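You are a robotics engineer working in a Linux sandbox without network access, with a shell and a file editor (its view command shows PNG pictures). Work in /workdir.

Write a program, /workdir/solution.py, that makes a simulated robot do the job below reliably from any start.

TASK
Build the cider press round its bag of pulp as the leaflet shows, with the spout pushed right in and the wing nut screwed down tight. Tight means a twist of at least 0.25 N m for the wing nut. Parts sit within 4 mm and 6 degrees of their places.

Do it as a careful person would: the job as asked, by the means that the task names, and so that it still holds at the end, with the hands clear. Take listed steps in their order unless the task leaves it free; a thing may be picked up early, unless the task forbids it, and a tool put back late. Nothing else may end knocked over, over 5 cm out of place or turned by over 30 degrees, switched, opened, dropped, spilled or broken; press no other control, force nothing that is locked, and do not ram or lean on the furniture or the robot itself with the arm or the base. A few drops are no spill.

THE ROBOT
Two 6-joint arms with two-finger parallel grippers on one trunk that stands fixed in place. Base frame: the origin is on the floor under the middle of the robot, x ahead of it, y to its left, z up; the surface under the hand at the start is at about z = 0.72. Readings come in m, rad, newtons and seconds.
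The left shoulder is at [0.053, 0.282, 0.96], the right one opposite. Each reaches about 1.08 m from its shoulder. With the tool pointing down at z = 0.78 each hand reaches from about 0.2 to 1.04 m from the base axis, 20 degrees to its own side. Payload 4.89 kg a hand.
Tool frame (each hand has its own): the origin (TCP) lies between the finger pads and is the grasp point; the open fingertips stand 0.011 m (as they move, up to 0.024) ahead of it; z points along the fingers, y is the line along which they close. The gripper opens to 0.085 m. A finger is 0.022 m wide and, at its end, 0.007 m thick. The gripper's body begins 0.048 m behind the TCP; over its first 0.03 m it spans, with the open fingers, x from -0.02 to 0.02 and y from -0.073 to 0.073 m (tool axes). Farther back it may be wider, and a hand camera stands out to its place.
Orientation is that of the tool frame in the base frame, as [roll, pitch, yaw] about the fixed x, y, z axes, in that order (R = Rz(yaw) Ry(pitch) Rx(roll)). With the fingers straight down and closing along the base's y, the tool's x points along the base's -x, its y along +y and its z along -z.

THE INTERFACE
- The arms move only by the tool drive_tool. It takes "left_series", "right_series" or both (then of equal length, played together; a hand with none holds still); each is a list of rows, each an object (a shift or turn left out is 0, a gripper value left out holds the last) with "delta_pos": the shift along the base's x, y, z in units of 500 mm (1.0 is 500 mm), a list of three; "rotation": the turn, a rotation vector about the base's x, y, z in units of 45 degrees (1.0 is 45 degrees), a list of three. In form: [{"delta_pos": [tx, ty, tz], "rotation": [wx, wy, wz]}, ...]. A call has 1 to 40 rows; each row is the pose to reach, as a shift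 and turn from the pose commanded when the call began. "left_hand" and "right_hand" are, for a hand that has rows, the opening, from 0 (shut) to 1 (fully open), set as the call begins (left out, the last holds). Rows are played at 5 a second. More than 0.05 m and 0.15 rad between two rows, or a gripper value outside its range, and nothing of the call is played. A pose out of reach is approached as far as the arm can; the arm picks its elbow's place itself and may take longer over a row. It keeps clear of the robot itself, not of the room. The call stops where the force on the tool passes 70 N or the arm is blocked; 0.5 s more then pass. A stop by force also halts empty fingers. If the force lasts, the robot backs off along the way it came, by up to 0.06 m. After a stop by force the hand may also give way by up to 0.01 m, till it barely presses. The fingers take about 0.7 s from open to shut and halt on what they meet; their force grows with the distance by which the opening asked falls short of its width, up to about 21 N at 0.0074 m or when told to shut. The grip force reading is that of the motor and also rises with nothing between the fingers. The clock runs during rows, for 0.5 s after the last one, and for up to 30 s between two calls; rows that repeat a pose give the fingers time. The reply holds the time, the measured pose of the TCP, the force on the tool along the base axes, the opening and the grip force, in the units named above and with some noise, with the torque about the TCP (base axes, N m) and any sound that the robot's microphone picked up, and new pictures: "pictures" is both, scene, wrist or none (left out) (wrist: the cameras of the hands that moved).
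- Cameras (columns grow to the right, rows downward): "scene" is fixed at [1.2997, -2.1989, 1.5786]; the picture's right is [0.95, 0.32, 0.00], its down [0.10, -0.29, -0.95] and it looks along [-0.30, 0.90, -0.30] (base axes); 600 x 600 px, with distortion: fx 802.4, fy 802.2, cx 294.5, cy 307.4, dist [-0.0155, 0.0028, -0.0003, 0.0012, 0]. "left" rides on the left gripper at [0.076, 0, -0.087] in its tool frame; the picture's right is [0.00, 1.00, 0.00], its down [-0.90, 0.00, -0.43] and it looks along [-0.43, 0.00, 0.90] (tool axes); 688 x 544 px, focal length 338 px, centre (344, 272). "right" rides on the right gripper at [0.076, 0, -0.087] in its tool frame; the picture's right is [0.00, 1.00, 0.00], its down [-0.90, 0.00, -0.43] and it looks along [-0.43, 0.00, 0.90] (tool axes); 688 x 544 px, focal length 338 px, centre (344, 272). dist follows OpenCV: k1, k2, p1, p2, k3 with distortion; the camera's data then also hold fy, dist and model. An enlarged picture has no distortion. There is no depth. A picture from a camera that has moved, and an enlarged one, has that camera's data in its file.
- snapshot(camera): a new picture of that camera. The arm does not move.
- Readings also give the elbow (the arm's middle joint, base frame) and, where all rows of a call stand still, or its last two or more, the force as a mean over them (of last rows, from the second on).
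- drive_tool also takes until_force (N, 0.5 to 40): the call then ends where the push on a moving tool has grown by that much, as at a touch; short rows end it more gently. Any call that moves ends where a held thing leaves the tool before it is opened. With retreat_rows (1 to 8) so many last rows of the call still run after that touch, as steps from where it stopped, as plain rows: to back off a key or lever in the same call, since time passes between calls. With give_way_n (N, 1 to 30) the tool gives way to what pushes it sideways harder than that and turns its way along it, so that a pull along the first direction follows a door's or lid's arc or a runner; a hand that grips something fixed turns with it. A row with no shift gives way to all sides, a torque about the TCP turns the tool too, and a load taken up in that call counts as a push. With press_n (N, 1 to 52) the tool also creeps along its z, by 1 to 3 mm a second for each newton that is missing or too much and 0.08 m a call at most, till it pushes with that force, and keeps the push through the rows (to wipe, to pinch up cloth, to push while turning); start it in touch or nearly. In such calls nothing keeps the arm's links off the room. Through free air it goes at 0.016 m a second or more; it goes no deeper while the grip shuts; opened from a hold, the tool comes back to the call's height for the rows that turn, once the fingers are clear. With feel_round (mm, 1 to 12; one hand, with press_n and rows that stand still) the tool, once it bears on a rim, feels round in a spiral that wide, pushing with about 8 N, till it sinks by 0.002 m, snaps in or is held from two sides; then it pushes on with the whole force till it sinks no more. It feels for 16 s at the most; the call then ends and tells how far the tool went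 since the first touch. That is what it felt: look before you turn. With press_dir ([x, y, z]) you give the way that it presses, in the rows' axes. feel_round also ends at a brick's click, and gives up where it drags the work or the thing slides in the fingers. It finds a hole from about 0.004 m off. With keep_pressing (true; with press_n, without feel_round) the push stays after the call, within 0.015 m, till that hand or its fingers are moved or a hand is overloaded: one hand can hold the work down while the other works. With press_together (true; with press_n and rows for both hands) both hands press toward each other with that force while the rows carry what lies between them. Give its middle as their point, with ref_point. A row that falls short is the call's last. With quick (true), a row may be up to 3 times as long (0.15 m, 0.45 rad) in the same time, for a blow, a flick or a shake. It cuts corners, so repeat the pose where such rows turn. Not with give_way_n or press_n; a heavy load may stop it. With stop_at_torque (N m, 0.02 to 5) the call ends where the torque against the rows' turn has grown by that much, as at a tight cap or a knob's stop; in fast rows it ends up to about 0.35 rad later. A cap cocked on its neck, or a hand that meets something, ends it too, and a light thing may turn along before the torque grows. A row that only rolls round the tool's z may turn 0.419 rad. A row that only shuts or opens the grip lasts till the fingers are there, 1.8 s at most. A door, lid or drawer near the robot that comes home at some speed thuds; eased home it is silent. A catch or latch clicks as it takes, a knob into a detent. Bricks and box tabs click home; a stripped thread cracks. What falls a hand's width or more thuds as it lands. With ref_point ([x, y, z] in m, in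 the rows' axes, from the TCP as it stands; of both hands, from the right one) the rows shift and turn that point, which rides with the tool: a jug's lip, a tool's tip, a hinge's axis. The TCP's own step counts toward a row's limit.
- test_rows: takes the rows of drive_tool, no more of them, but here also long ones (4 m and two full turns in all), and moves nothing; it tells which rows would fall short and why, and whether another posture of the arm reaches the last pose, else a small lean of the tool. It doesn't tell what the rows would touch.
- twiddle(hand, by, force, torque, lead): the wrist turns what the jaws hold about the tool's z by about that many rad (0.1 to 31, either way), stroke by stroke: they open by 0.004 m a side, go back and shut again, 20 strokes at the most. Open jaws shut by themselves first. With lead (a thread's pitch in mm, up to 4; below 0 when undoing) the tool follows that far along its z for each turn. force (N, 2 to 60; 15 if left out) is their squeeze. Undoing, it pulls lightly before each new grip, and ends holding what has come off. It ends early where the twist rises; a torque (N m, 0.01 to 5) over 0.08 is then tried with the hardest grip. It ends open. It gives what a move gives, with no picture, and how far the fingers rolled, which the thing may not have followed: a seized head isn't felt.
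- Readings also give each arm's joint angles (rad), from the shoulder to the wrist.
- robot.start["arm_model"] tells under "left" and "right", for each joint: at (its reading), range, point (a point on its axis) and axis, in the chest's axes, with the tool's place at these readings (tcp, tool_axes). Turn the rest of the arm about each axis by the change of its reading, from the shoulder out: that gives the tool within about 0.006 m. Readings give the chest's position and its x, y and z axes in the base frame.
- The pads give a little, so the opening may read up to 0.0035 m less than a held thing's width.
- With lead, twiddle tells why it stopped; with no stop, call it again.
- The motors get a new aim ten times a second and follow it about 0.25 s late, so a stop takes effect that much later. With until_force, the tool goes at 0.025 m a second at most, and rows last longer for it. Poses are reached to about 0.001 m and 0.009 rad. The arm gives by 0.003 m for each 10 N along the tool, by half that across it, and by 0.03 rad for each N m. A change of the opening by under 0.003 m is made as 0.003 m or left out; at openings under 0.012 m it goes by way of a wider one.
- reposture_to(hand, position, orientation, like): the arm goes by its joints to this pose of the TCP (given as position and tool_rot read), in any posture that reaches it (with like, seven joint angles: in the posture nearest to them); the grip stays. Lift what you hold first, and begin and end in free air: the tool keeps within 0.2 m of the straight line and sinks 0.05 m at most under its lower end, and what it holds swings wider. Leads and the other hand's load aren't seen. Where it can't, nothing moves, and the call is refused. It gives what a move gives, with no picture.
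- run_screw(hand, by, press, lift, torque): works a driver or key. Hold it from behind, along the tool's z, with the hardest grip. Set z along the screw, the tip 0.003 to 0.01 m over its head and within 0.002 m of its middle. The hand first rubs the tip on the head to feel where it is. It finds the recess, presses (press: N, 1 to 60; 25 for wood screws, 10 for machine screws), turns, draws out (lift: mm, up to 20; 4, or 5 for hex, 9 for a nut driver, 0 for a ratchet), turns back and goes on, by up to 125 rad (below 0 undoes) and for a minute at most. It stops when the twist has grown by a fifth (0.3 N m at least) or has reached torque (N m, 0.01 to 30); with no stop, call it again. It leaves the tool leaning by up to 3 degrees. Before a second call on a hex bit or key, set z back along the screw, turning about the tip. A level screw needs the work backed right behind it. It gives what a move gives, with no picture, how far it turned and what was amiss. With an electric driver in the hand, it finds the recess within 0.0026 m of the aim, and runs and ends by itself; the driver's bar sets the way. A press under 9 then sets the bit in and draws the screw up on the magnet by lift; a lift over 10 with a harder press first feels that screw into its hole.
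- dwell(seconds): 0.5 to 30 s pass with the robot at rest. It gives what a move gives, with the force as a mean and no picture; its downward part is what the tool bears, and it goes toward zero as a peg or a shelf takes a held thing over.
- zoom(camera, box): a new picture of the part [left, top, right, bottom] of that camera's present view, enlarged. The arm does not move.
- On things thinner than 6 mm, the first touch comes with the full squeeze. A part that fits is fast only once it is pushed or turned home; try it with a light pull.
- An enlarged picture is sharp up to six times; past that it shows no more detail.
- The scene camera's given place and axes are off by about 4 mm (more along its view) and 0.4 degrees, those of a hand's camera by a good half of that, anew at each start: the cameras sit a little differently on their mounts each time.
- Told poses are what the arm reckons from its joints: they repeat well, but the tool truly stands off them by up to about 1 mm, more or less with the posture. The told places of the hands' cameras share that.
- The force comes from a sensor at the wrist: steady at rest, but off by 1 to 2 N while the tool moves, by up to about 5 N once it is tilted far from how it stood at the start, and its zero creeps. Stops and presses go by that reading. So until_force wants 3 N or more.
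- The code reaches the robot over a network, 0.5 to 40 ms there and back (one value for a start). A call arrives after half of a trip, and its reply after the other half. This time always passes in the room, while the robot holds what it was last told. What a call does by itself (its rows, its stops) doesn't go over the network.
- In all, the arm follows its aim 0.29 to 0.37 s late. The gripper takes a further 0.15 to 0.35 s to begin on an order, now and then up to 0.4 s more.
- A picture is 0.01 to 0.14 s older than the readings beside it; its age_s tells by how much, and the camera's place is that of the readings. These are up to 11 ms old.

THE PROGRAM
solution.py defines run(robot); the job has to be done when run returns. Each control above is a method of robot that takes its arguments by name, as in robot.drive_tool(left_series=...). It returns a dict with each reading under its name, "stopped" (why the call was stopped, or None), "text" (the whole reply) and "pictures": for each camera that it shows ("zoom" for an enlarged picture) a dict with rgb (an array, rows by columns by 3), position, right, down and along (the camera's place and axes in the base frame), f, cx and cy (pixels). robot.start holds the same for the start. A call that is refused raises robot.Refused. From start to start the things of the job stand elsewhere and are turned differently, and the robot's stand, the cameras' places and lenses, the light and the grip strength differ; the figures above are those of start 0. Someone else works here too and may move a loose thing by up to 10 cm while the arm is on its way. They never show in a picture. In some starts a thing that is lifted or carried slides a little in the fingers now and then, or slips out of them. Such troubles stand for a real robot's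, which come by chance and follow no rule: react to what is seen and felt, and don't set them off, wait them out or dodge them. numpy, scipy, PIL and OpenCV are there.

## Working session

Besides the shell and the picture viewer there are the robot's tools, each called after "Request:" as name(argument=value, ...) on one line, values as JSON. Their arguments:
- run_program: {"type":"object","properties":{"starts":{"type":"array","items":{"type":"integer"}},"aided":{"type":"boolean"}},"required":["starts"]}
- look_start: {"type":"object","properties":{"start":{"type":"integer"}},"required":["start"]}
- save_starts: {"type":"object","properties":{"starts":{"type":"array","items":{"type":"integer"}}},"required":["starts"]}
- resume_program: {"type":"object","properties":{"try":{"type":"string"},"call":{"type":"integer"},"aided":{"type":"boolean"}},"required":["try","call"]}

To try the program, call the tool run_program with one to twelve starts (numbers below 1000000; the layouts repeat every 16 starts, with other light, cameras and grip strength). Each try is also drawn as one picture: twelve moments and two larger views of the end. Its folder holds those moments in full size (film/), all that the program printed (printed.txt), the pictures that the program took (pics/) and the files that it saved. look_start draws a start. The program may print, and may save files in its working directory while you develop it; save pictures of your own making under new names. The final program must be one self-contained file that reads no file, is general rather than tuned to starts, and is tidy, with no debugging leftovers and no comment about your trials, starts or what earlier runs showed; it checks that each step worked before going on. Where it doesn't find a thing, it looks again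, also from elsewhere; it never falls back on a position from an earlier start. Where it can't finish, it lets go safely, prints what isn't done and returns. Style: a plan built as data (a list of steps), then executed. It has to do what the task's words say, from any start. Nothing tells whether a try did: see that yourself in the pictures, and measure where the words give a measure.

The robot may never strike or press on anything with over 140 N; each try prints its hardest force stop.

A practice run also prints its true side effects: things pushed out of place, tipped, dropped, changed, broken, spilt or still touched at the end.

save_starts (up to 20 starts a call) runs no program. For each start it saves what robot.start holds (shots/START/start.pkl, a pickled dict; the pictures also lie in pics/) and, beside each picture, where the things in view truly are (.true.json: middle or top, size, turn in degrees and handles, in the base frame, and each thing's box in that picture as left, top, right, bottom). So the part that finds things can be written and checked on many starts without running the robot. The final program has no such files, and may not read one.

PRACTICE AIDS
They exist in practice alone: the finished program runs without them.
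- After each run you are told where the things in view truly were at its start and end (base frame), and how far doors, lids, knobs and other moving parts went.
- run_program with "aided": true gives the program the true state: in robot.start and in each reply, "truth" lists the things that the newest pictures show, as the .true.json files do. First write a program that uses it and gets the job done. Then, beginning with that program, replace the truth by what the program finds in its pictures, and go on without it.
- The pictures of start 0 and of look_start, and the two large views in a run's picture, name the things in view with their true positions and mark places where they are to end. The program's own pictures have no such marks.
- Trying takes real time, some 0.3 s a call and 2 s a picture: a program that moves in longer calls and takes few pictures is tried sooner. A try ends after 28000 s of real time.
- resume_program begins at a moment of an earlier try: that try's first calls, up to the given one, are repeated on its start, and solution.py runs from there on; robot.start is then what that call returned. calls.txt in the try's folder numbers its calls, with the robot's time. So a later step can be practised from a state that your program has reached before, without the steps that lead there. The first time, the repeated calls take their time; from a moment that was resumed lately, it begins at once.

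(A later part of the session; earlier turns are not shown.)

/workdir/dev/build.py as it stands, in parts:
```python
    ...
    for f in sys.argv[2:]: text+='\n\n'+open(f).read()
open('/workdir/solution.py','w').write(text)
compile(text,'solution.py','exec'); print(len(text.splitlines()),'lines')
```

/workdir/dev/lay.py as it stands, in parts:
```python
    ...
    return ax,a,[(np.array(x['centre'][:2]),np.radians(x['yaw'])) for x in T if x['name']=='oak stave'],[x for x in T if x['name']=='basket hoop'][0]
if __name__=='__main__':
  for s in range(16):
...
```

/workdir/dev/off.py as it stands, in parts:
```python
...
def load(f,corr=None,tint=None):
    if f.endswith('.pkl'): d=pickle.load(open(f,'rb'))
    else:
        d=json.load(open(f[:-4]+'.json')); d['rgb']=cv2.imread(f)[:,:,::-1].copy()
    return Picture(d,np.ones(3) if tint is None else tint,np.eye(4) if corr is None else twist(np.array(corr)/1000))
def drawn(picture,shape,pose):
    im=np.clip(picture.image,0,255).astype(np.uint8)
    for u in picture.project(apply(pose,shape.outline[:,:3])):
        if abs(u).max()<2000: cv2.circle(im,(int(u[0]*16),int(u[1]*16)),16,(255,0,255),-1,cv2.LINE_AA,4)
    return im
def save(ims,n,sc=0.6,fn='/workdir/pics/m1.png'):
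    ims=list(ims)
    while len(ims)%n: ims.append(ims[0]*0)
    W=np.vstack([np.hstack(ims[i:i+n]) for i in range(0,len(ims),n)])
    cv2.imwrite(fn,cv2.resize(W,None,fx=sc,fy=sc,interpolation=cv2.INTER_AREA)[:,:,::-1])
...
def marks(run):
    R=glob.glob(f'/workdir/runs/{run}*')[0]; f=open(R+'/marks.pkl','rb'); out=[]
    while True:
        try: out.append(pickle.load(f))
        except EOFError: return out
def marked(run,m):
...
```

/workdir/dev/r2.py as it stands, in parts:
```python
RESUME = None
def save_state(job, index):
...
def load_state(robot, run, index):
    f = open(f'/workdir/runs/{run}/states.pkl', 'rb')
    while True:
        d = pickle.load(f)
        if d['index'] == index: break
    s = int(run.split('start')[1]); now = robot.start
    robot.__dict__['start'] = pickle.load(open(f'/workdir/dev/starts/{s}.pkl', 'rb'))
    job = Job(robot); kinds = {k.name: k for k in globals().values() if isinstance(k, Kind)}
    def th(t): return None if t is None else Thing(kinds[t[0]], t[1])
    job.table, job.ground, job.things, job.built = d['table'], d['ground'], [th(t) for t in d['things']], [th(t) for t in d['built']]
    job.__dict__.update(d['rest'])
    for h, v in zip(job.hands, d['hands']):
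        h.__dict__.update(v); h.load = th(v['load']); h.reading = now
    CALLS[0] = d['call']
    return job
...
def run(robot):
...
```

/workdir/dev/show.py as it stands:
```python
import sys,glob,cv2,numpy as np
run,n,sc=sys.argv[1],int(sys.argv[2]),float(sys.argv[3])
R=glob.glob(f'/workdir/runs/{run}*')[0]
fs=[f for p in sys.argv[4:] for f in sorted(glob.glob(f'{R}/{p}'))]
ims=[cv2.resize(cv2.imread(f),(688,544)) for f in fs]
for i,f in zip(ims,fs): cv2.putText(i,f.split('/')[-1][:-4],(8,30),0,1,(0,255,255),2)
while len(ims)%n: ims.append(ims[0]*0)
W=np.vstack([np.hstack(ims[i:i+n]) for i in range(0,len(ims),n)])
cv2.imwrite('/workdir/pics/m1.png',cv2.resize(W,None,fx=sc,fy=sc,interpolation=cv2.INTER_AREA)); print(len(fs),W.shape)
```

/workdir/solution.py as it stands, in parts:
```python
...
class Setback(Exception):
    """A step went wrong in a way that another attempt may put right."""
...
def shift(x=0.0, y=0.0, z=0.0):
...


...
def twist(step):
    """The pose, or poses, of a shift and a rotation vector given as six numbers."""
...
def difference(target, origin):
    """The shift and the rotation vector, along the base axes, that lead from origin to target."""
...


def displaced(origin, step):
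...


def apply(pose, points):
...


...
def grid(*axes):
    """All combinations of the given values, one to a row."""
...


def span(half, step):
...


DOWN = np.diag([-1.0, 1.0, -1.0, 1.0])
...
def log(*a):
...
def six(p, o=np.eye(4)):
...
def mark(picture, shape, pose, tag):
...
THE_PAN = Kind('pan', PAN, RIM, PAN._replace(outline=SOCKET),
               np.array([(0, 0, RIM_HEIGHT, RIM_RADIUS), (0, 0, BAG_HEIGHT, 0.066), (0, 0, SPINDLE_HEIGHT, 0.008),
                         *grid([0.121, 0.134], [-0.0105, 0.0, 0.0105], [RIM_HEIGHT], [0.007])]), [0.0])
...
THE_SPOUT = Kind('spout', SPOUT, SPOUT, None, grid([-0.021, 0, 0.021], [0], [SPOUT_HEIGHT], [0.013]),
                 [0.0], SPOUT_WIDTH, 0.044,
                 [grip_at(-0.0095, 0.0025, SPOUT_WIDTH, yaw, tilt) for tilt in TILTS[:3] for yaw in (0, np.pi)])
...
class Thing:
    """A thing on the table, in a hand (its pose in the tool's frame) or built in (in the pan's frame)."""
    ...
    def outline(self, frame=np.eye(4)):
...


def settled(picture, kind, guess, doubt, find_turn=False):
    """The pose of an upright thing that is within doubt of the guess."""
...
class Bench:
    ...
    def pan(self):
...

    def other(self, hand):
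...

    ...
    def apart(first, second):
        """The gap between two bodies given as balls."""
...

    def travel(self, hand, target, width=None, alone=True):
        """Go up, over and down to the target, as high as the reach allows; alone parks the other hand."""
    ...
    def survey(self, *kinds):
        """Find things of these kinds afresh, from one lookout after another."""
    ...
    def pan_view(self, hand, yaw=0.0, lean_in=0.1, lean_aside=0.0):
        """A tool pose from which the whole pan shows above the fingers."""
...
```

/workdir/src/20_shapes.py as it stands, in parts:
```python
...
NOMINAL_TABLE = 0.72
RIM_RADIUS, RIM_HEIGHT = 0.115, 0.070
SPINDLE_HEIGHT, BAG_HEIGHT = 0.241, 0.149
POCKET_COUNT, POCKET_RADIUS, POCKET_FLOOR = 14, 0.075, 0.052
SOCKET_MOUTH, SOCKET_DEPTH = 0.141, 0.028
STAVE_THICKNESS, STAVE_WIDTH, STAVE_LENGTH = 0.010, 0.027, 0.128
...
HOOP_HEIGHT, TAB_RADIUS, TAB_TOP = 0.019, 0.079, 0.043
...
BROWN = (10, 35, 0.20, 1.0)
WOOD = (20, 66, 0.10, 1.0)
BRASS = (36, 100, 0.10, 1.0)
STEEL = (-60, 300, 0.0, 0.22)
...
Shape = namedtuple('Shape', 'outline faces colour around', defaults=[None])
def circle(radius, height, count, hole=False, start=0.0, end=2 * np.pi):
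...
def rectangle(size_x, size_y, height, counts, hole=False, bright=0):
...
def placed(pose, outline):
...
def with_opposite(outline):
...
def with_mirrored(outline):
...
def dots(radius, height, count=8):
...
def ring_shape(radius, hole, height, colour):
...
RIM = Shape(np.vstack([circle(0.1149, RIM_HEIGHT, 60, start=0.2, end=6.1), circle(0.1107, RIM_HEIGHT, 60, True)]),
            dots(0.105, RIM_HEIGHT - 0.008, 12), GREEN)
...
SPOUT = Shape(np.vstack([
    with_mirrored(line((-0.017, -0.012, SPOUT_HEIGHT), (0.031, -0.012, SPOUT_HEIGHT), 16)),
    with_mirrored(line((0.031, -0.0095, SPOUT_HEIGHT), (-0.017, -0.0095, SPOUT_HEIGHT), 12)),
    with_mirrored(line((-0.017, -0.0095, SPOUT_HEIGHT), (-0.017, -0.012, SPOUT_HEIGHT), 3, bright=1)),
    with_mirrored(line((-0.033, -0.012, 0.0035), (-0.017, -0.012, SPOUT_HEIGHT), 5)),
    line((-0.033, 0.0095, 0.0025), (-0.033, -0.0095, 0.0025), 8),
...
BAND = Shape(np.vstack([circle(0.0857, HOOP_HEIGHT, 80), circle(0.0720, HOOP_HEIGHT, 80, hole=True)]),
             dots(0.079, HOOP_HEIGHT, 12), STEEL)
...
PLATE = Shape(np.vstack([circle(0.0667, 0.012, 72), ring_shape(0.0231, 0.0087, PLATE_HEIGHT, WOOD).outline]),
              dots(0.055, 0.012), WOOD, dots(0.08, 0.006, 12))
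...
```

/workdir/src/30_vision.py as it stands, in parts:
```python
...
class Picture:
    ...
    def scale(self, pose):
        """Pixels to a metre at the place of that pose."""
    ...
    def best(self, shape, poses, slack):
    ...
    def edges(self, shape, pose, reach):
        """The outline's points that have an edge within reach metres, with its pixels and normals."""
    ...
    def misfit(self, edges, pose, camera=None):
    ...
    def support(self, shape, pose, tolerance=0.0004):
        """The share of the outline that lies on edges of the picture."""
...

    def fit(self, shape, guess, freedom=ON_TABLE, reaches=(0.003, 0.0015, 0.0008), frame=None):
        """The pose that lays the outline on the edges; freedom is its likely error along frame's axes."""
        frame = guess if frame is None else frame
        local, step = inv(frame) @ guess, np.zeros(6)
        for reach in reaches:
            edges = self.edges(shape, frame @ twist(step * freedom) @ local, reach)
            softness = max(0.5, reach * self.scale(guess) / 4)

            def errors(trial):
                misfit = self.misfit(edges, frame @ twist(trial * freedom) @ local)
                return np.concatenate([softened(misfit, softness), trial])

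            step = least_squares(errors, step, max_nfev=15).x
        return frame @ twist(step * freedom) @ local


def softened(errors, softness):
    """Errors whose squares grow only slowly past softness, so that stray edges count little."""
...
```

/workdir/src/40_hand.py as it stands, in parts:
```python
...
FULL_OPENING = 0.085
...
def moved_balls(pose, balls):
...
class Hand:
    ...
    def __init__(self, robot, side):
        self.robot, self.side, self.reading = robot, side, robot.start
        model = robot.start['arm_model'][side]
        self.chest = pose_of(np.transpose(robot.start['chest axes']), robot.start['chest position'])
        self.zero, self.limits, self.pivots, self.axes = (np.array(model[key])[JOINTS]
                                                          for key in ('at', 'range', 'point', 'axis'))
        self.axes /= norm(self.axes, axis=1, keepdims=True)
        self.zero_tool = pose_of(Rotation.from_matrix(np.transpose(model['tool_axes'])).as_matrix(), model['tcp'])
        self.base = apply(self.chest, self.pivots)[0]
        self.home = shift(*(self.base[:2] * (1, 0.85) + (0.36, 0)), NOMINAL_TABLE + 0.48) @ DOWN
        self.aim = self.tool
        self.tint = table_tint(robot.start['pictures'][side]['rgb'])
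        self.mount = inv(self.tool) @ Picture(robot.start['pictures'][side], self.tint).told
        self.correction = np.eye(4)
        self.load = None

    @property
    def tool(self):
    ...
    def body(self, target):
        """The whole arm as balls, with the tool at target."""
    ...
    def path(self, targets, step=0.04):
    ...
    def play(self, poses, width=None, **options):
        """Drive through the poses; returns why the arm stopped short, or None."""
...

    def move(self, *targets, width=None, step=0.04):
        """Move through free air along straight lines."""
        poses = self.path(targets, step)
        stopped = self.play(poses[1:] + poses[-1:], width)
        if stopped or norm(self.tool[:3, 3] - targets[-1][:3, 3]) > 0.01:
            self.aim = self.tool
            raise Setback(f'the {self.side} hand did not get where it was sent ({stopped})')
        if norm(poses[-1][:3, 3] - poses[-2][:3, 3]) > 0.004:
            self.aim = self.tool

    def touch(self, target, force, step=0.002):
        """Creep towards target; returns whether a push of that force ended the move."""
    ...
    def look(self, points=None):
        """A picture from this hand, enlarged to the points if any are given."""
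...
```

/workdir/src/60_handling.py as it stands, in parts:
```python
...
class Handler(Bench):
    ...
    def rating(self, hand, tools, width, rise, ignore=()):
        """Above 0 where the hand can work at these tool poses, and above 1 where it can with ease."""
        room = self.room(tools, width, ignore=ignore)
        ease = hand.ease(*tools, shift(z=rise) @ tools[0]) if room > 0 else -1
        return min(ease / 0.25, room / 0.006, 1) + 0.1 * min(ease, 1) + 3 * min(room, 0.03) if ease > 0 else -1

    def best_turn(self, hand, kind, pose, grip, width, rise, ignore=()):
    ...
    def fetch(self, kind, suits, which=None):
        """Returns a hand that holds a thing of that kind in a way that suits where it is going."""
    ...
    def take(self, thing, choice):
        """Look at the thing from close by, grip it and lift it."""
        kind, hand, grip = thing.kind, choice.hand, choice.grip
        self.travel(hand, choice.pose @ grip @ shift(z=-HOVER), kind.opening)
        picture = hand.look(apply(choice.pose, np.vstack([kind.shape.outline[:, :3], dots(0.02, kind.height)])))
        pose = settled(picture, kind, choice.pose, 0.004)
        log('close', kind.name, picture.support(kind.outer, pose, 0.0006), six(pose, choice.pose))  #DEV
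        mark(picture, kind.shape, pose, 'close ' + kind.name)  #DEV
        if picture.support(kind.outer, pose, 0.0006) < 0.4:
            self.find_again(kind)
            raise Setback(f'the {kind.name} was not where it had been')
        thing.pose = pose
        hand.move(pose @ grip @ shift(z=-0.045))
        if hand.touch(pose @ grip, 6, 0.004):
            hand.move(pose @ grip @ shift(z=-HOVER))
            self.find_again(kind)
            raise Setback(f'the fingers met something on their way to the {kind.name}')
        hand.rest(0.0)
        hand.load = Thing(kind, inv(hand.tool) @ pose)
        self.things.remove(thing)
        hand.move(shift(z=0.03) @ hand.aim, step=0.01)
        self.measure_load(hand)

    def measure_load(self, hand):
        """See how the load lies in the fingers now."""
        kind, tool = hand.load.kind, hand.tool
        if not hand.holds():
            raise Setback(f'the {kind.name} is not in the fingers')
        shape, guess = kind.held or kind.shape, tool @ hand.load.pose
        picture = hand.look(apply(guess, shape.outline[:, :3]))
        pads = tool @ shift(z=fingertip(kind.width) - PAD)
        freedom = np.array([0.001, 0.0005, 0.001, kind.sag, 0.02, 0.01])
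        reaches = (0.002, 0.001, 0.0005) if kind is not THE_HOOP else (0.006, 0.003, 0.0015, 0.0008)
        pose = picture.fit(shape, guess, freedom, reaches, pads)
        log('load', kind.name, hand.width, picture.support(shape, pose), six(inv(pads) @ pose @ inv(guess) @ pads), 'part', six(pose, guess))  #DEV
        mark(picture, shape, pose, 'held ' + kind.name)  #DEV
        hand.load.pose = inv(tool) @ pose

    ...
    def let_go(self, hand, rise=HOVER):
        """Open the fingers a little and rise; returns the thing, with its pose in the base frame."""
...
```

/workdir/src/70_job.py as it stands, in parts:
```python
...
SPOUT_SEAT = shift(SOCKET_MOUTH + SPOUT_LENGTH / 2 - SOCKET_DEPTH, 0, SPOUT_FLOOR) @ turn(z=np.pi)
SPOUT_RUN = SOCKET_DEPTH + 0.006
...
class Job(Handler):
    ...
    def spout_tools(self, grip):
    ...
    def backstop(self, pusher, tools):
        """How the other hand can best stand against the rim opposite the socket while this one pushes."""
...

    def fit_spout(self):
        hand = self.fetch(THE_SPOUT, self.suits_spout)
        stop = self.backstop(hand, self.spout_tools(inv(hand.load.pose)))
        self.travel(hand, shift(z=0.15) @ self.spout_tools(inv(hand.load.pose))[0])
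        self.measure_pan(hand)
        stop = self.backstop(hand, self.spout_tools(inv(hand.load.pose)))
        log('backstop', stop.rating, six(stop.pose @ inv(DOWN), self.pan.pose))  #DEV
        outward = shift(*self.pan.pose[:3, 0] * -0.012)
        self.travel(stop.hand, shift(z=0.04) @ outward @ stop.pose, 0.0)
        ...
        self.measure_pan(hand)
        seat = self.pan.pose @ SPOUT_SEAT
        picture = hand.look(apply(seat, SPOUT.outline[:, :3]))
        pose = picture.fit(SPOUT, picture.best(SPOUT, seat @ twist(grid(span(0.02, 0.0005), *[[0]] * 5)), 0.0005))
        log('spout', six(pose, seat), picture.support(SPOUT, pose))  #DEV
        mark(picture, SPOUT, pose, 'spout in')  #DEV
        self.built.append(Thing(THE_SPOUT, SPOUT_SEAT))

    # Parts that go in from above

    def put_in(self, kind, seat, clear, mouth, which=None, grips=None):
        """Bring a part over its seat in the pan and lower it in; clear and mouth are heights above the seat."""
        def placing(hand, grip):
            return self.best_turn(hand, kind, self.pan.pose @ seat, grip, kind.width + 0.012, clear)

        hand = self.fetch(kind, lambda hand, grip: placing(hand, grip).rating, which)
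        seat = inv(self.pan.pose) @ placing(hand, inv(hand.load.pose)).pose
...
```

View /workdir/pics/m1.png

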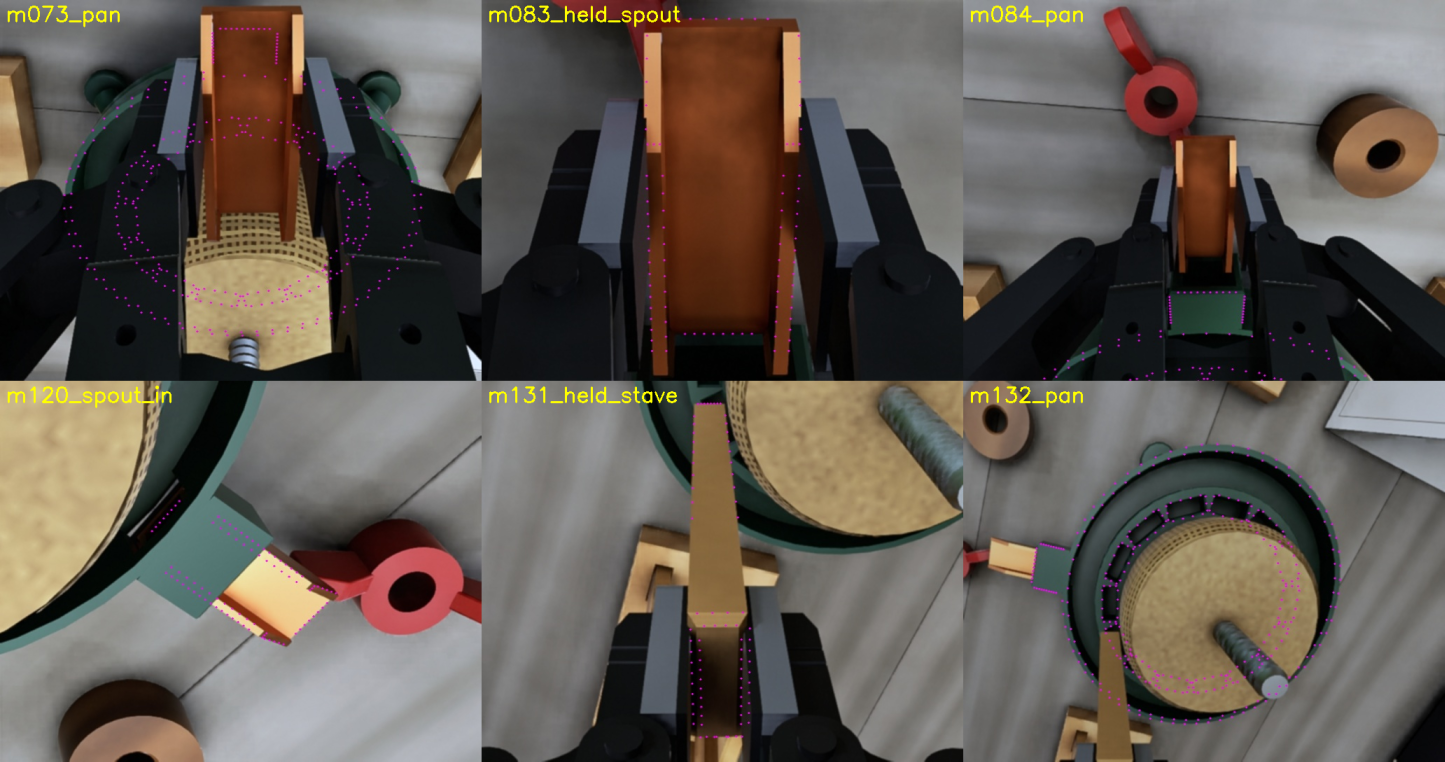

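```bash
cd /workdir
python - <<'E'
def sub(f,*pairs):
    s=open(f).read()
    for a,b in pairs:
        assert a in s,(f,a)
        s=s.replace(a,b)
    open(f,'w').write(s)
open('dev/ed.py','w').write('''def sub(f,*pairs):
    f='/workdir/'+f
    s=open(f).read()
    for a,b in pairs:
        assert a in s,(f,a)
        s=s.replace(a,b)
    open(f,'w').write(s)
def between(f,a,b,new):
    f='/workdir/'+f
    s=open(f).read(); i=s.index(a); j=s.index(b,i) if b else len(s)
    open(f,'w').write(s[:i]+new+s[j:])
''')
E
cat > /tmp/e.py <<'E'
import sys; sys.path.insert(0,'/workdir/dev')
from ed import *
sub('src/20_shapes.py',("14, 0.075, 0.052","14, 0.075, 0.050"),("0.141, 0.028","0.141, 0.0263"))
sub('src/40_hand.py',("shift(*(self.base[:2] * (1, 0.85) + (0.36, 0)), NOMINAL_TABLE + 0.48)","shift(self.base[0] + 0.33, self.base[1], NOMINAL_TABLE + 0.48)"),
("""                self.aim = self.tool
                return self.reading['stopped']""","""                self.aim = self.reached([self.aim] + poses[:count]) if 'until_force' in options else self.tool
                return self.reading['stopped']"""),
("""    def move(self""","""    def reached(self, poses):
        \"\"\"The place on the line through the poses that is nearest to the tool.\"\"\"
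        line = [displaced(start, share * difference(end, start))
                for start, end in zip(poses, poses[1:]) for share in np.linspace(0, 1, 11)]
        return min(line, key=lambda pose: norm(pose[:3, 3] - self.tool[:3, 3]))

    def move(self"""))
sub('src/30_vision.py',("reaches=(0.003, 0.0015, 0.0008), frame=None):","reaches=(0.003, 0.0015, 0.0008), frame=None, noise=0.0):"),
("return np.concatenate([softened(misfit, softness), trial])","return np.concatenate([softened(misfit, softness) / weight, softened(trial, 2)])"),
("        local, step = inv(frame) @ guess, np.zeros(6)\n","        local, step = inv(frame) @ guess, np.zeros(6)\n        weight = max(1.0, noise * self.scale(guess))\n"))
sub('src/60_handling.py',("""        return min(ease / 0.25, room / 0.006, 1) + 0.1 * min(ease, 1) + 3 * min(room, 0.03) if ease > 0 else -1
""","""        if ease <= 0:
            return -1
        above = moved_balls(shift(*tools[0][:2, 3], self.table + 0.4) @ DOWN, np.array([(0, 0, -0.1, 0.1)]))
        space = self.apart(above, self.other(hand).parked)
        return min(ease / 0.25, room / 0.006, space / 0.06, 1) + 0.1 * min(ease, 1) + 3 * min(room, 0.03)
"""),
("""        hand.load = Thing(kind, inv(hand.tool) @ pose)
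""","""        ahead, _, deeper = (inv(hand.tool) @ pose @ grip)[:3, 3]
        hand.load = Thing(kind, shift(ahead, 0, deeper) @ inv(grip))
        hand.gripped = hand.load.pose
"""),
("tool @ hand.load.pose\n        picture = hand.look(apply(guess","tool @ hand.gripped\n        picture = hand.look(apply(guess"),
("freedom, reaches, pads)","freedom, reaches, pads, 0.0005)"))
sub('src/40_hand.py',("        self.aim = self.tool\n        self.tint","        self.parked = self.body(self.home)\n        self.aim = self.tool\n        self.tint"),
("        self.load = None\n","        self.load = self.gripped = None\n"))
between('src/70_job.py',"    def fit_spout(self):","    # Parts that go in from above",'''    def view_pan(self, hand, doubt=0.01):
        """Look at the pan from above with an empty hand."""
        self.travel(hand, self.pan_view(hand), FULL_OPENING)
        picture = hand.look(apply(self.pan.pose, dots(0.15 + doubt, RIM_HEIGHT, 16)))
        pose = settled(picture, THE_PAN, self.pan.pose, doubt, find_turn=True)
        log('view pan', hand.side, picture.support(RIM, pose), six(pose, self.pan.pose))  #DEV
        if picture.support(RIM, pose) < 0.4:
            self.survey(THE_PAN)
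            raise Setback('the pan is not where it was')
        self.pan.pose = pose

    def fit_spout(self):
        hand = self.fetch(THE_SPOUT, self.suits_spout)
        self.view_pan(self.other(hand))
        stop = self.backstop(hand, self.spout_tools(inv(hand.load.pose)))
        log('backstop', stop.rating, six(stop.pose @ inv(DOWN), self.pan.pose))  #DEV
        outward = shift(*self.pan.pose[:3, 0] * -0.01)
        self.travel(stop.hand, shift(z=0.04) @ outward @ stop.pose, 0.0)
        stop.hand.move(outward @ stop.pose)
        stop.hand.touch(inv(outward) @ stop.pose, 3, 0.001)
        log('backstop at', six(stop.hand.tool, stop.pose), stop.hand.force)  #DEV
        self.travel(hand, shift(z=0.03) @ self.spout_tools(inv(hand.load.pose))[0], alone=False)
        hand.move(self.spout_tools(inv(hand.load.pose))[0])
        self.measure_load(hand)
        picture = hand.look(apply(self.pan.pose, dots(0.03, RIM_HEIGHT) + (0.128, 0, 0)))
        pose = picture.fit(THE_PAN.marks, self.pan.pose, [0.001, 0.002, 1e-5, 1e-5, 1e-5, 1e-3], noise=0.0005)
        log('socket', picture.support(THE_PAN.marks, pose), six(pose, self.pan.pose))  #DEV
        self.pan.pose = pose
        hand.move(self.spout_tools(inv(hand.load.pose))[0])
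        for out in np.arange(SPOUT_RUN, -0.024, -0.002):  #DEV
            hand.play([self.pan.pose @ shift(out) @ SPOUT_SEAT @ inv(hand.load.pose)] * 2)  #DEV
            if out < 0.01: log('push', out, six(hand.tool @ hand.load.pose, self.pan.pose @ SPOUT_SEAT), hand.force @ self.pan.pose[:3, :3], hand.reading.get('right_ft_force'), hand.reading.get('left_ft_force'), hand.reading['stopped'], [k for k in hand.reading if 'sound' in k])  #DEV
            if norm(hand.force) > 45: break  #DEV
        hand.move(shift(*self.pan.pose[:3, 0] * norm(hand.force) * 0.0003) @ hand.aim)
        log('eased', hand.force)  #DEV
        self.let_go(hand)
        stop.hand.move(outward @ stop.hand.aim, shift(z=0.08) @ outward @ stop.hand.aim)
        self.view_pan(hand, 0.015)
        seat = self.pan.pose @ SPOUT_SEAT
        picture = hand.look(apply(seat, SPOUT.outline[:, :3]))
        pose = picture.fit(SPOUT, picture.best(SPOUT, seat @ twist(grid(span(0.02, 0.0005), *[[0]] * 5)), 0.0005))
        log('spout', six(pose, seat), picture.support(SPOUT, pose))  #DEV
        mark(picture, SPOUT, pose, 'spout in')  #DEV
        self.built.append(Thing(THE_SPOUT, SPOUT_SEAT))

''')
E
python /tmp/e.py; cat >> dev/r2.py <<'E'
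E
cat > dev/resume.py <<'E'
# usage: resume.py RUN STEPINDEX [extra dev files]  -> builds solution.py, prints the call to resume from
import sys,glob,subprocess,os
R=glob.glob(f'/workdir/runs/{sys.argv[1]}*')[0]; k=int(sys.argv[2])
subprocess.run(['python','/workdir/dev/build.py','dev','/workdir/dev/r2.py']+sys.argv[3:])
s=open('/workdir/solution.py').read().replace('RESUME = None',f'RESUME = ({os.path.basename(R)!r}, {k})'); open('/workdir/solution.py','w').write(s)
print(os.path.basename(R),[l for l in open(R+'/steps.txt') if l.startswith(f'{k} ')][0])
E
python dev/build.py dev dev/r2.py
```

```text
1307 lines
```

Request:
run_program(starts=[0])

```text
start 0: the program ran to its end; ended at 840 s after 425 calls; force stops 0; side effects: none; picture: runs/011_start0/film.png
truly, at the start (base frame, m): press pan middle [0.488, -0.076, 0.84], turned 95.0 degrees; oak stave middle [0.517, -0.447, 0.79], turned 174.0 degrees; oak stave middle [0.523, -0.39, 0.79], turned 174.0 degrees; oak stave middle [0.53, -0.332, 0.79], turned 174.0 degrees; oak stave middle [0.536, -0.274, 0.79], turned 174.0 degrees; oak stave middle [0.464, -0.412, 0.79], turned 174.0 degrees; oak stave middle [0.471, -0.355, 0.79], turned 174.0 degrees; oak stave middle [0.477, -0.297, 0.79], turned 174.0 degrees; oak stave middle [0.523, 0.11, 0.79], turned -177.0 degrees; oak stave middle [0.52, 0.167, 0.79], turned -177.0 degrees; oak stave middle [0.517, 0.225, 0.79], turned -177.0 degrees; oak stave middle [0.514, 0.283, 0.79], turned -177.0 degrees; oak stave middle [0.466, 0.136, 0.79], turned -177.0 degrees; oak stave middle [0.463, 0.193, 0.79], turned -177.0 degrees; oak stave middle [0.46, 0.251, 0.79], turned -177.0 degrees; basket hoop middle [0.699, -0.425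, 0.741], turned -52.0 degrees
truly, at the end (base frame, m): press pan middle [0.483, -0.077, 0.84], turned 95.0 degrees; oak stave middle [0.417, -0.129, 0.834], turned -137.0 degrees; oak stave middle [0.444, -0.148, 0.834], turned -111.0 degrees; oak stave middle [0.477, -0.153, 0.834], turned -85.0 degrees; oak stave middle [0.542, -0.055, 0.834], turned 17.0 degrees; oak stave middle [0.509, -0.143, 0.834], turned -60.0 degrees; oak stave middle [0.533, -0.12, 0.834], turned -34.0 degrees; oak stave middle [0.545, -0.089, 0.834], turned -8.0 degrees; oak stave middle [0.465, -0.003, 0.834], turned 95.0 degrees; oak stave middle [0.433, -0.013, 0.834], turned -59.0 degrees; oak stave middle [0.409, -0.036, 0.834], turned -34.0 degrees; oak stave middle [0.498, -0.008, 0.834], turned 69.0 degrees; oak stave middle [0.397, -0.067, 0.834], turned -8.0 degrees; oak stave middle [0.4, -0.1, 0.834], turned 18.0 degrees; oak stave middle [0.526, -0.026, 0.834], turned 43.0 degrees; basket hoop middle [0.473, -0.078, 0.903], turned -85.0 degrees
```

```bash
cd /workdir/runs/011_start0; sed -n '/== push/,/== stand stave 1 /p' log.txt | cut -c1-180; grep -E "lower stave|confirm stave" log.txt | cut -c1-100 | head -12; grep "load stave" log.txt | cut -c1-150 | head -8;  sed -n '/== put the hoop/,$p' log.txt | cut -c1-200; cat steps.txt | tail -6; python /workdir/dev/show.py 011 4 0.55 'm*hoop*' 'm*held_plate*' 'm*set_plate*' 'm*set_washer*'
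```

```text
[63] == push the spout into its socket
[63] choice spout 1.0341 left [-9.5, 0.0, 26.6, 0.0, 0.0, 0.0] [723.2, 42.1, 719.6, 0.0, -0.0, 14.0]
[65] close spout 1.0 [-3.1, 0.8, 0.0, 0.0, -0.0, 7.5]
[70] load spout 0.0241 0.9545 [0.0, 0.5, 0.2, 0.1, -5.4, -0.8] part [0.0, 0.5, -0.1, -0.1, -5.4, 0.8]
[73] view pan right 0.9083 [1.5, -0.8, 0.0, 0.0, -0.0, -2.7]
[73] backstop 1.0343 [-129.9, 6.8, 79.0, 154.5, -466.7, -3087.8]
[76] backstop at [2.1, -0.5, -0.2, 5.2, -0.3, -4.2] [-1.0, 0.6, -0.2]
[80] load spout 0.0241 0.8182 [-0.3, -0.3, 0.3, 0.0, -18.9, 0.1] part [0.5, -0.3, -0.1, -0.0, -18.9, -0.1]
[81] socket 1.0 [0.0, 0.8, -0.0, 0.0, 0.0, 0.0]
[95] push 0.0083 [-11.5, -0.1, 0.1, 5.5, 7.1, 2.3] [10.3144, -0.2499, -1.1] [-0.9, 0.7, 0.2] [10.3, 0.6, -1.1] None []
[96] push 0.0063 [-9.8, -0.3, -0.1, 3.5, 7.1, 2.4] [10.405, 0.8463, -1.2] [-0.8, 0.4, -0.2] [10.3, 1.7, -1.2] None []
[97] push 0.0043 [-7.7, -0.2, 0.0, 5.5, 7.1, 2.3] [9.9825, -0.6239, -1.4] [-0.8, 0.7, 0.0] [10.0, 0.2, -1.4] None []
[98] push 0.0023 [-5.7, -0.2, -0.2, 5.6, 6.1, 2.3] [8.8607, 0.3719, -0.6] [-1.0, 0.3, -0.4] [8.8, 1.1, -0.6] None []
[99] push 0.0003 [-3.8, -0.3, -0.3, 5.5, 7.1, 4.3] [10.265, -0.8479, -1.4] [-1.0, 0.7, -0.1] [10.3, 0.0, -1.4] None []
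[100] push -0.0017 [-2.0, -0.2, -0.1, 5.5, 7.1, 3.3] [9.0682, 0.4551, -1.9] [-1.1, 0.5, -0.2] [9.0, 1.2, -1.9] None []
[101] push -0.0037 [-0.2, -0.2, -0.1, 4.5, 9.1, 4.3] [10.8045, -0.3907, -2.3] [-1.3, 0.5, 0.0] [10.8, 0.5, -2.3] None []
[102] push -0.0057 [1.2, 0.0, -0.2, 3.5, 7.1, 3.4] [10.6866, 1.8265, -2.3] [-1.0, 0.5, -0.4] [10.5, 2.7, -2.3] None []
[103] push -0.0077 [2.5, -0.1, -0.2, 4.5, 9.1, 3.3] [14.9482, -0.0306, -2.7] [-1.0, 0.9, 0.2] [14.9, 1.2, -2.7] None []
[104] push -0.0097 [3.8, -0.6, -0.2, 1.6, 16.1, -0.6] [16.6013, -0.6689, -3.1] [-3.8, 0.8, -0.4] [16.6, 0.7, -3.1] None []
[105] push -0.0117 [5.2, -0.7, -0.1, 0.4, 18.1, -0.6] [17.3986, -0.7347, -2.6] [-6.1, 0.9, -0.3] [17.4, 0.7, -2.6] None []
[106] push -0.0137 [8.2, -0.8, -0.1, -1.6, 16.1, -0.5] [15.6697, 1.4149, -1.9] [-6.2, 0.9, -0.3] [15.5, 2.7, -1.9] None []
[107] push -0.0157 [9.3, -0.5, 0.4, 0.5, 18.1, 1.4] [18.76, -0.0445, -2.7] [-6.1, 1.0, -0.2] [18.7, 1.5, -2.7] None []
[108] push -0.0177 [10.2, -0.7, 0.3, 0.5, 18.1, 1.4] [21.5917, 0.2234, -3.5] [-9.1, 0.6, 0.3] [21.5, 2.0, -3.5] None []
[109] push -0.0197 [11.6, -0.6, 0.3, -0.5, 19.1, 2.5] [23.9333, 0.632, -3.8] [-12.8, 0.6, 0.0] [23.8, 2.6, -3.8] None []
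[110] push -0.0217 [12.4, -0.6, 0.4, -0.5, 19.1, 1.5] [26.3918, 0.0275, -4.9] [-15.1, 0.2, 0.7] [26.3, 2.2, -4.9] None []
[111] push -0.0237 [13.3, -0.3, 0.7, 0.4, 23.1, 1.4] [30.477, 0.8942, -5.2] [-18.1, 0.2, -0.1] [30.3, 3.4, -5.2] None []
[112] eased [4.4, 3.1, -0.7]
[119] view pan left 0.9417 [-5.5, -0.3, 0.0, -0.0, -0.0, 0.5]
[120] spout [0.8, 0.1, 0.0, 0.0, 0.0, -12.5] 0.3977
[120] == stand stave 1 in its pocket
[135] lower stave [0.3, -0.2, 0.3, 1.3, -4.0, 2.4] [0.2, 0.3, 1.0]
[138] confirm stave 0.9286 [-0.2, -0.4, 1.2, -0.0, -0.0, -2.8]
[152] lower stave [-0.8, 0.3, -0.2, -0.5, 1.5, 0.9] [0.8, 0.1, 1.1]
[155] confirm stave 0.9286 [-0.1, -0.9, 0.5, -0.0, 0.0, 1.3]
[168] lower stave [0.8, 0.4, -0.2, 2.5, -4.5, 3.3] [0.1, -0.1, 1.1]
[171] confirm stave 0.9286 [-0.1, -0.5, 0.5, -0.0, -0.0, 3.3]
[185] lower stave [-0.2, 0.2, 0.8, 1.2, 2.1, 4.3] [0.1, 0.4, -0.1]
[188] confirm stave 0.9286 [-0.3, -0.8, 1.7, -0.0, -0.0, 3.9]
[202] lower stave [0.2, 0.1, 0.2, -1.7, 1.9, 0.7] [0.0, -0.1, 1.4]
[205] confirm stave 0.9286 [-0.1, -0.2, 0.7, -0.0, -0.0, 2.3]
[219] lower stave [-0.5, 0.8, -0.0, 4.7, -1.6, -3.2] [0.3, -0.6, 1.7]
[222] confirm stave 0.9286 [0.2, 0.2, 0.1, -0.0, 0.0, -0.2]
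[128] load stave 0.0099 0.4524 [0.4, 0.5, 0.0, 2.2, 21.4, -2.8] part [-0.3, -2.9, -0.0, -21.4, -2.2, 2.8]
[131] load stave 0.0099 0.5357 [0.7, -0.2, -0.2, 2.4, -5.3, -2.8] part [0.4, -0.0, 0.2, 5.3, -2.4, 2.8]
[146] load stave 0.0099 0.5595 [0.4, 0.5, 0.2, 0.3, 4.5, 0.7] part [-0.5, -1.0, -0.2, -4.5, -0.3, -0.7]
[148] load stave 0.0099 0.7143 [0.9, -0.4, 0.3, 0.1, 2.5, -0.9] part [0.4, -1.2, -0.3, -2.5, -0.1, 0.9]
[162] load stave 0.0099 0.4167 [0.4, 0.3, 0.0, -0.2, -3.6, 1.0] part [-0.3, 0.1, -0.0, 3.6, 0.2, -1.0]
[164] load stave 0.0099 0.6667 [1.0, 0.0, 0.3, 2.0, -1.5, -2.5] part [0.2, -0.8, -0.3, 1.5, -2.0, 2.5]
[179] load stave 0.0099 0.4643 [0.1, -0.3, -0.5, 0.6, 3.0, -1.4] part [0.4, -0.4, 0.5, -3.0, -0.6, 1.4]
[181] load stave 0.0099 0.6786 [-0.5, -0.7, -0.6, -0.5, -3.2, 1.2] part [0.6, 0.8, 0.6, 3.2, 0.5, -1.2]
[355] == put the hoop over the staves
[355] choice hoop 1.076 right [79.0, 0.0, 45.4, 0.0, 0.0, 1570.8] [700.8, -425.6, 719.6, 0.0, -0.0, -906.6]
[357] close hoop 0.8562 [-0.8, -0.6, 0.0, 0.0, 0.0, 9.2]
[362] load hoop 0.0041 0.2375 [0.0, 2.0, 0.1, 17.5, -4.6, -0.1] part [-1.5, 0.1, -1.4, 4.6, -17.5, 0.1]
[364] load hoop 0.0041 0.2292 [-0.1, 2.5, -0.2, 18.2, -5.7, 0.5] part [-1.9, 0.3, -1.2, 5.7, -18.2, -0.5]
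[365] pan right 0.4667 0.2312 [-0.3, -0.1, 0.0, -0.0, 0.0, -0.0]
[368] lower hoop [0.2, 1.2, -1.0, 3.7, -2.6, -1.7] [0.5, 0.0, -2.6]
[371] confirm hoop 0.8812 [0.2, 1.3, 0.0, 0.0, -0.0, 1.3]
[371] == slip the plate on the spindle
[371] choice plate 1.1082 left [-7.1, 0.0, 39.2, 0.0, -550.0, 0.0] [703.4, 310.0, 719.6, -0.0, -0.0, 785.4]
[374] close plate 0.6513 [1.9, 1.1, 0.0, 0.0, -0.0, -0.1]
[379] load plate 0.0449 0.8421 [1.4, 1.0, -3.3, 0.3, -1.6, -2.3] part [-2.8, 1.0, 2.1, -1.5, -1.6, 1.8]
[381] load plate 0.0449 0.8158 [2.0, 0.4, -3.5, 0.2, -1.3, -1.2] part [-3.5, 0.3, 1.9, -0.8, -1.3, 0.9]
[382] pan left 0.0417 0.0145 [-0.6, 0.4, 0.0, -0.0, -0.0, -0.0]
[386] lower plate [0.0, 0.0, 2.8, -2.1, -3.3, 0.9] [-0.7, -0.6, 3.4]
[389] confirm plate 0.7829 [0.1, -0.0, 2.8, -0.0, -0.0, -6.4]
[389] == slip the block on the spindle
[389] choice block 1.1175 left [0.0, 0.0, 27.2, 0.0, 0.0, 0.0] [672.1, -157.0, 719.6, 0.0, -0.0, 1567.3]
[391] close block 0.95 [0.9, 3.0, 0.0, -0.0, -0.0, 6.7]
[396] load block 0.0541 0.775 [0.0, 1.2, 0.2, 0.6, -0.1, 0.1] part [-0.0, 1.2, -0.2, -0.6, -0.1, -0.1]
[398] load block 0.0541 0.8875 [0.7, 0.8, 0.0, 0.5, -4.2, 0.1] part [-0.6, 0.8, -0.0, -0.5, -4.2, -0.1]
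[399] pan left 0.3667 0.1272 [-0.8, 0.2, -0.0, 0.0, -0.0, 0.0]
[403] lower block [-0.7, -0.5, 3.0, -2.1, 4.8, 5.3] [0.5, 0.2, 1.1]
[406] confirm block 0.8875 [-0.5, -0.3, 2.9, -0.0, -0.0, 0.4]
[406] == slip the washer on the spindle
[406] choice washer 1.0896 right [0.0, 0.0, 25.3, 0.0, 0.0, 0.0] [739.7, -231.2, 719.6, 0.0, -0.0, -1832.6]
[409] close washer 1.0 [0.2, -1.6, 0.0, 0.0, -0.0, -0.5]
[414] load washer 0.0411 0.575 [-0.1, 0.2, -0.2, -0.3, -3.3, 0.0] part [0.2, 0.2, 0.2, 0.3, -3.3, -0.0]
[416] load washer 0.0411 0.8625 [0.3, -0.9, -0.5, -0.4, -9.6, -0.1] part [-0.2, -0.9, 0.5, 0.4, -9.6, 0.1]
[417] pan right 0.375 0.1301 [1.6, -0.8, 0.0, 0.0, 0.0, 0.0]
[420] lower washer [-0.2, -0.5, 3.2, -1.2, 0.4, 2.2] [-0.2, 1.1, 0.2]
[423] confirm washer 0.8875 [-0.3, -0.6, 3.7, -0.0, -0.0, -0.4]
[423] == take the hands clear
18 338 stand stave 14 in its pocket
19 355 put the hoop over the staves
20 371 slip the plate on the spindle
21 389 slip the block on the spindle
22 406 slip the washer on the spindle
23 423 take the hands clear
9 (1632, 2752, 3)
```

View /workdir/pics/m1.png

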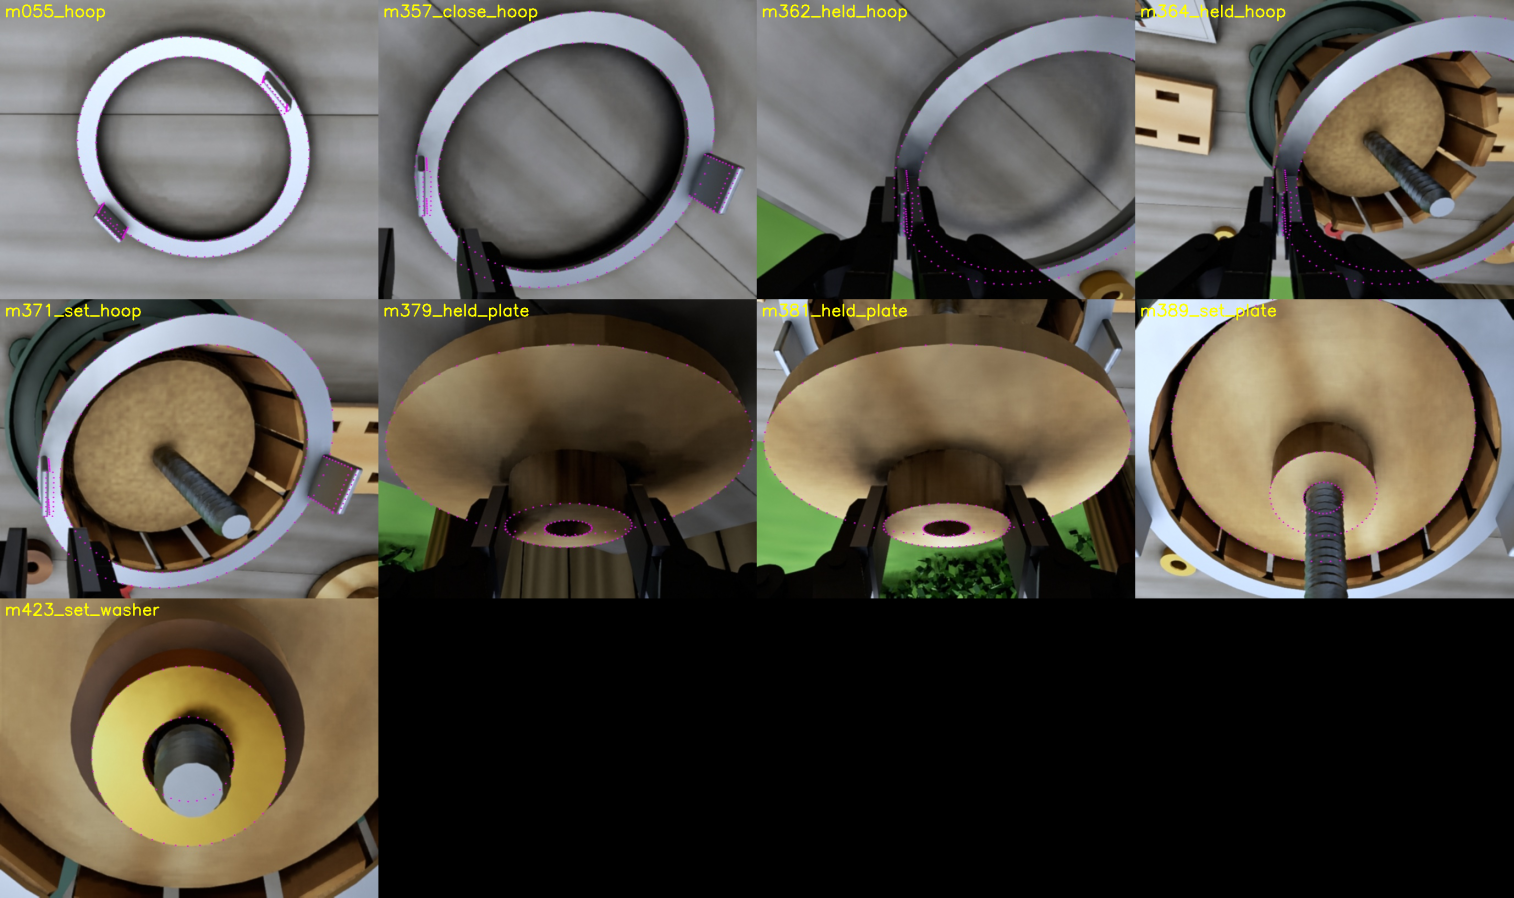

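```bash
cd /workdir; grep -c . runs/011_start0/trace.txt; grep -v "None \[\]$" runs/011_start0/trace.txt | grep -v "stopped in row" | cut -c1-300 | head -5
cat > dev/o2.py <<'E'
from off import *
M=marks('011')
def get(t): return [(marked('011',m),m['pose']) for m in M if t(m['tag'])]
def modelfit(views,make,par,free,noise=0.0004):
    x=np.array([par[k] for k in par]); n=len(x); free=np.array(free)
    z=np.concatenate([x/1e-3,np.zeros(6*len(views))])
    for reach in (0.003,0.002,0.001,0.0006):
        def parts(z): return make(**dict(zip(par,z[:n]*1e-3))),[g@twist(z[n+6*i:n+6*i+6]*free) for i,(p,g) in enumerate(views)]
        sh,poses=parts(z); obs=[]
        for (p,g),q in zip(views,poses):
            pts,px,nr=p.edges(sh,q,reach); idx=[np.flatnonzero((sh.outline[:,:3]==a).all(1))[0] for a in pts]; obs.append((idx,px,nr))
        def res(z):
            sh,poses=parts(z)
            return np.concatenate([softened(p.misfit((sh.outline[i,:3],px,nr),q)/p.scale(q)/noise,reach/4/noise) for (p,g),q,(i,px,nr) in zip(views,poses,obs)]+[z[n:],(z[:n]-x/1e-3)/3])
        z=least_squares(res,z).x
    sh,poses=parts(z); print(dict(zip(par,z[:n].round(2).tolist())),[round(float(p.support(sh,q)),2) for (p,g),q in zip(views,poses)],(z[n:].reshape(-1,6)*free*1000).round(1).tolist())
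    return [drawn(p,sh,q) for (p,g),q in zip(views,poses)]
if __name__=='__main__':
  def hoop(ro,ri,r,t,w,top):
    return Shape(np.vstack([circle(ro,HOOP_HEIGHT,80),circle(ri,HOOP_HEIGHT,80,True),with_opposite(placed(shift(r),rectangle(t,w,top,(4,14))))]),BAND.faces,STEEL)
  modelfit(get(lambda t:t in('hoop','close hoop','set hoop')),hoop,dict(ro=.0857,ri=.072,r=.081,t=.004,w=.026,top=.042),[.002,.002,.0003,1e-5,1e-5,.03])
  def plate(rd,zd,rh,ri,zh): return Shape(np.vstack([circle(rd,zd,72),ring_shape(rh,ri,zh,WOOD).outline]),PLATE.faces,WOOD)
  modelfit(get(lambda t:t in('plate','close plate','held plate','set plate')),plate,dict(rd=.0667,zd=.012,rh=.0231,ri=.0087,zh=.032),[.002,.002,.002,.002,.002,1e-5])
  for n,par in (('block',(.027,.0102,.026)),('washer',(.021,.0099,.014))):
    modelfit(get(lambda t:n in t),lambda r,ri,z: ring_shape(r,ri,par[2],BROWN if n=='block' else BRASS),dict(zip(('r','ri','z'),par)),[.002,.002,.0005,.002,.002,1e-5])
  def spout(xl,zl,xs,zs0,xe,xp,h,wo,wi,zp):
    return SPOUT._replace(outline=np.vstack([
    with_mirrored(line((xs, -wo, h), (xe, -wo, h), 16)),
    with_mirrored(line((xe, -wi, h), (xs, -wi, h), 12)),
    with_mirrored(line((xs, -wi, h), (xs, -wo, h), 3, bright=1)),
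    with_mirrored(line((xl, -wo, zs0), (xs, -wo, h), 5)),
    line((xl, wi, zl), (xl, -wi, zl), 8),
    line((xp, -0.0085, zp), (xp, 0.0085, zp), 8)]))
  ims=modelfit(get(lambda t:'spout' in t),spout,dict(xl=-.033,zl=.0025,xs=-.017,zs0=.0035,xe=.031,xp=.033,h=.0143,wo=.012,wi=.0095,zp=.0025),[.001,.001,.0003,.002,.003,.01])
  save(ims[1:],4,0.62)
E
cd dev; python o2.py
```

```text
295
{'ro': 85.9, 'ri': 72.25, 'r': 81.54, 't': 3.11, 'w': 26.39, 'top': 42.48} [0.91, 0.85, 0.88] [[0.0, 0.1, 0.1, 0.0, -0.0, 5.0], [0.1, 0.2, 0.1, 0.0, -0.0, -2.8], [-0.3, 0.1, -0.4, 0.0, -0.0, -3.5]]
{'rd': 66.81, 'zd': 12.04, 'rh': 23.14, 'ri': 8.7, 'zh': 32.13} [1.0, 0.96, 0.84, 0.81, 0.77] [[0.2, 0.1, -0.6, -0.1, -0.5, 0.0], [-2.6, -0.3, 1.5, -1.6, -0.9, -0.0], [0.2, 0.0, -0.2, -0.3, 0.0, -0.0], [0.2, 0.0, -0.2, -0.1, 0.1, 0.0], [0.2, -0.0, -0.3, -0.5, -1.4, -0.0]]
{'r': 27.01, 'ri': 10.25, 'z': 26.0} [1.0, 0.95, 0.79, 0.88, 0.89] [[-0.0, -0.0, 0.1, 0.1, -0.2, -0.0], [0.0, 0.0, -0.1, -0.1, 0.1, -0.0], [0.1, 0.0, -0.1, -0.4, -0.0, -0.0], [0.0, 0.0, -0.0, -0.4, 0.1, -0.0], [0.0, 0.0, -0.1, -0.1, -0.0, 0.0]]
{'r': 21.06, 'ri': 9.92, 'z': 14.0} [1.0, 1.0, 0.56, 0.82, 0.89] [[-0.1, -0.0, 0.1, 0.1, -0.2, 0.0], [-0.0, 0.0, 0.1, 0.1, -0.1, 0.0], [0.1, 0.0, -0.1, 0.2, 0.1, 0.0], [0.1, -0.0, -0.1, 0.2, 0.1, -0.0], [0.1, 0.0, -0.3, -0.0, 0.2, 0.0]]
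{'xl': -33.07, 'zl': 2.79, 'xs': -16.78, 'zs0': 4.2, 'xe': 31.0, 'xp': 33.34, 'h': 13.5, 'wo': 12.09, 'wi': 9.46, 'zp': 2.32} [0.98, 1.0, 0.93, 0.76, 0.49] [[-0.0, 0.4, 0.0, 0.0, -0.1, 4.7], [-0.0, 0.0, 0.0, -0.0, -0.4, 0.3], [-0.1, 0.1, 0.0, -0.1, 0.6, -1.6], [-0.0, -0.0, -0.1, -0.1, -0.3, 1.2], [0.2, 0.2, -0.0, 0.0, 0.0, 1.5]]
```

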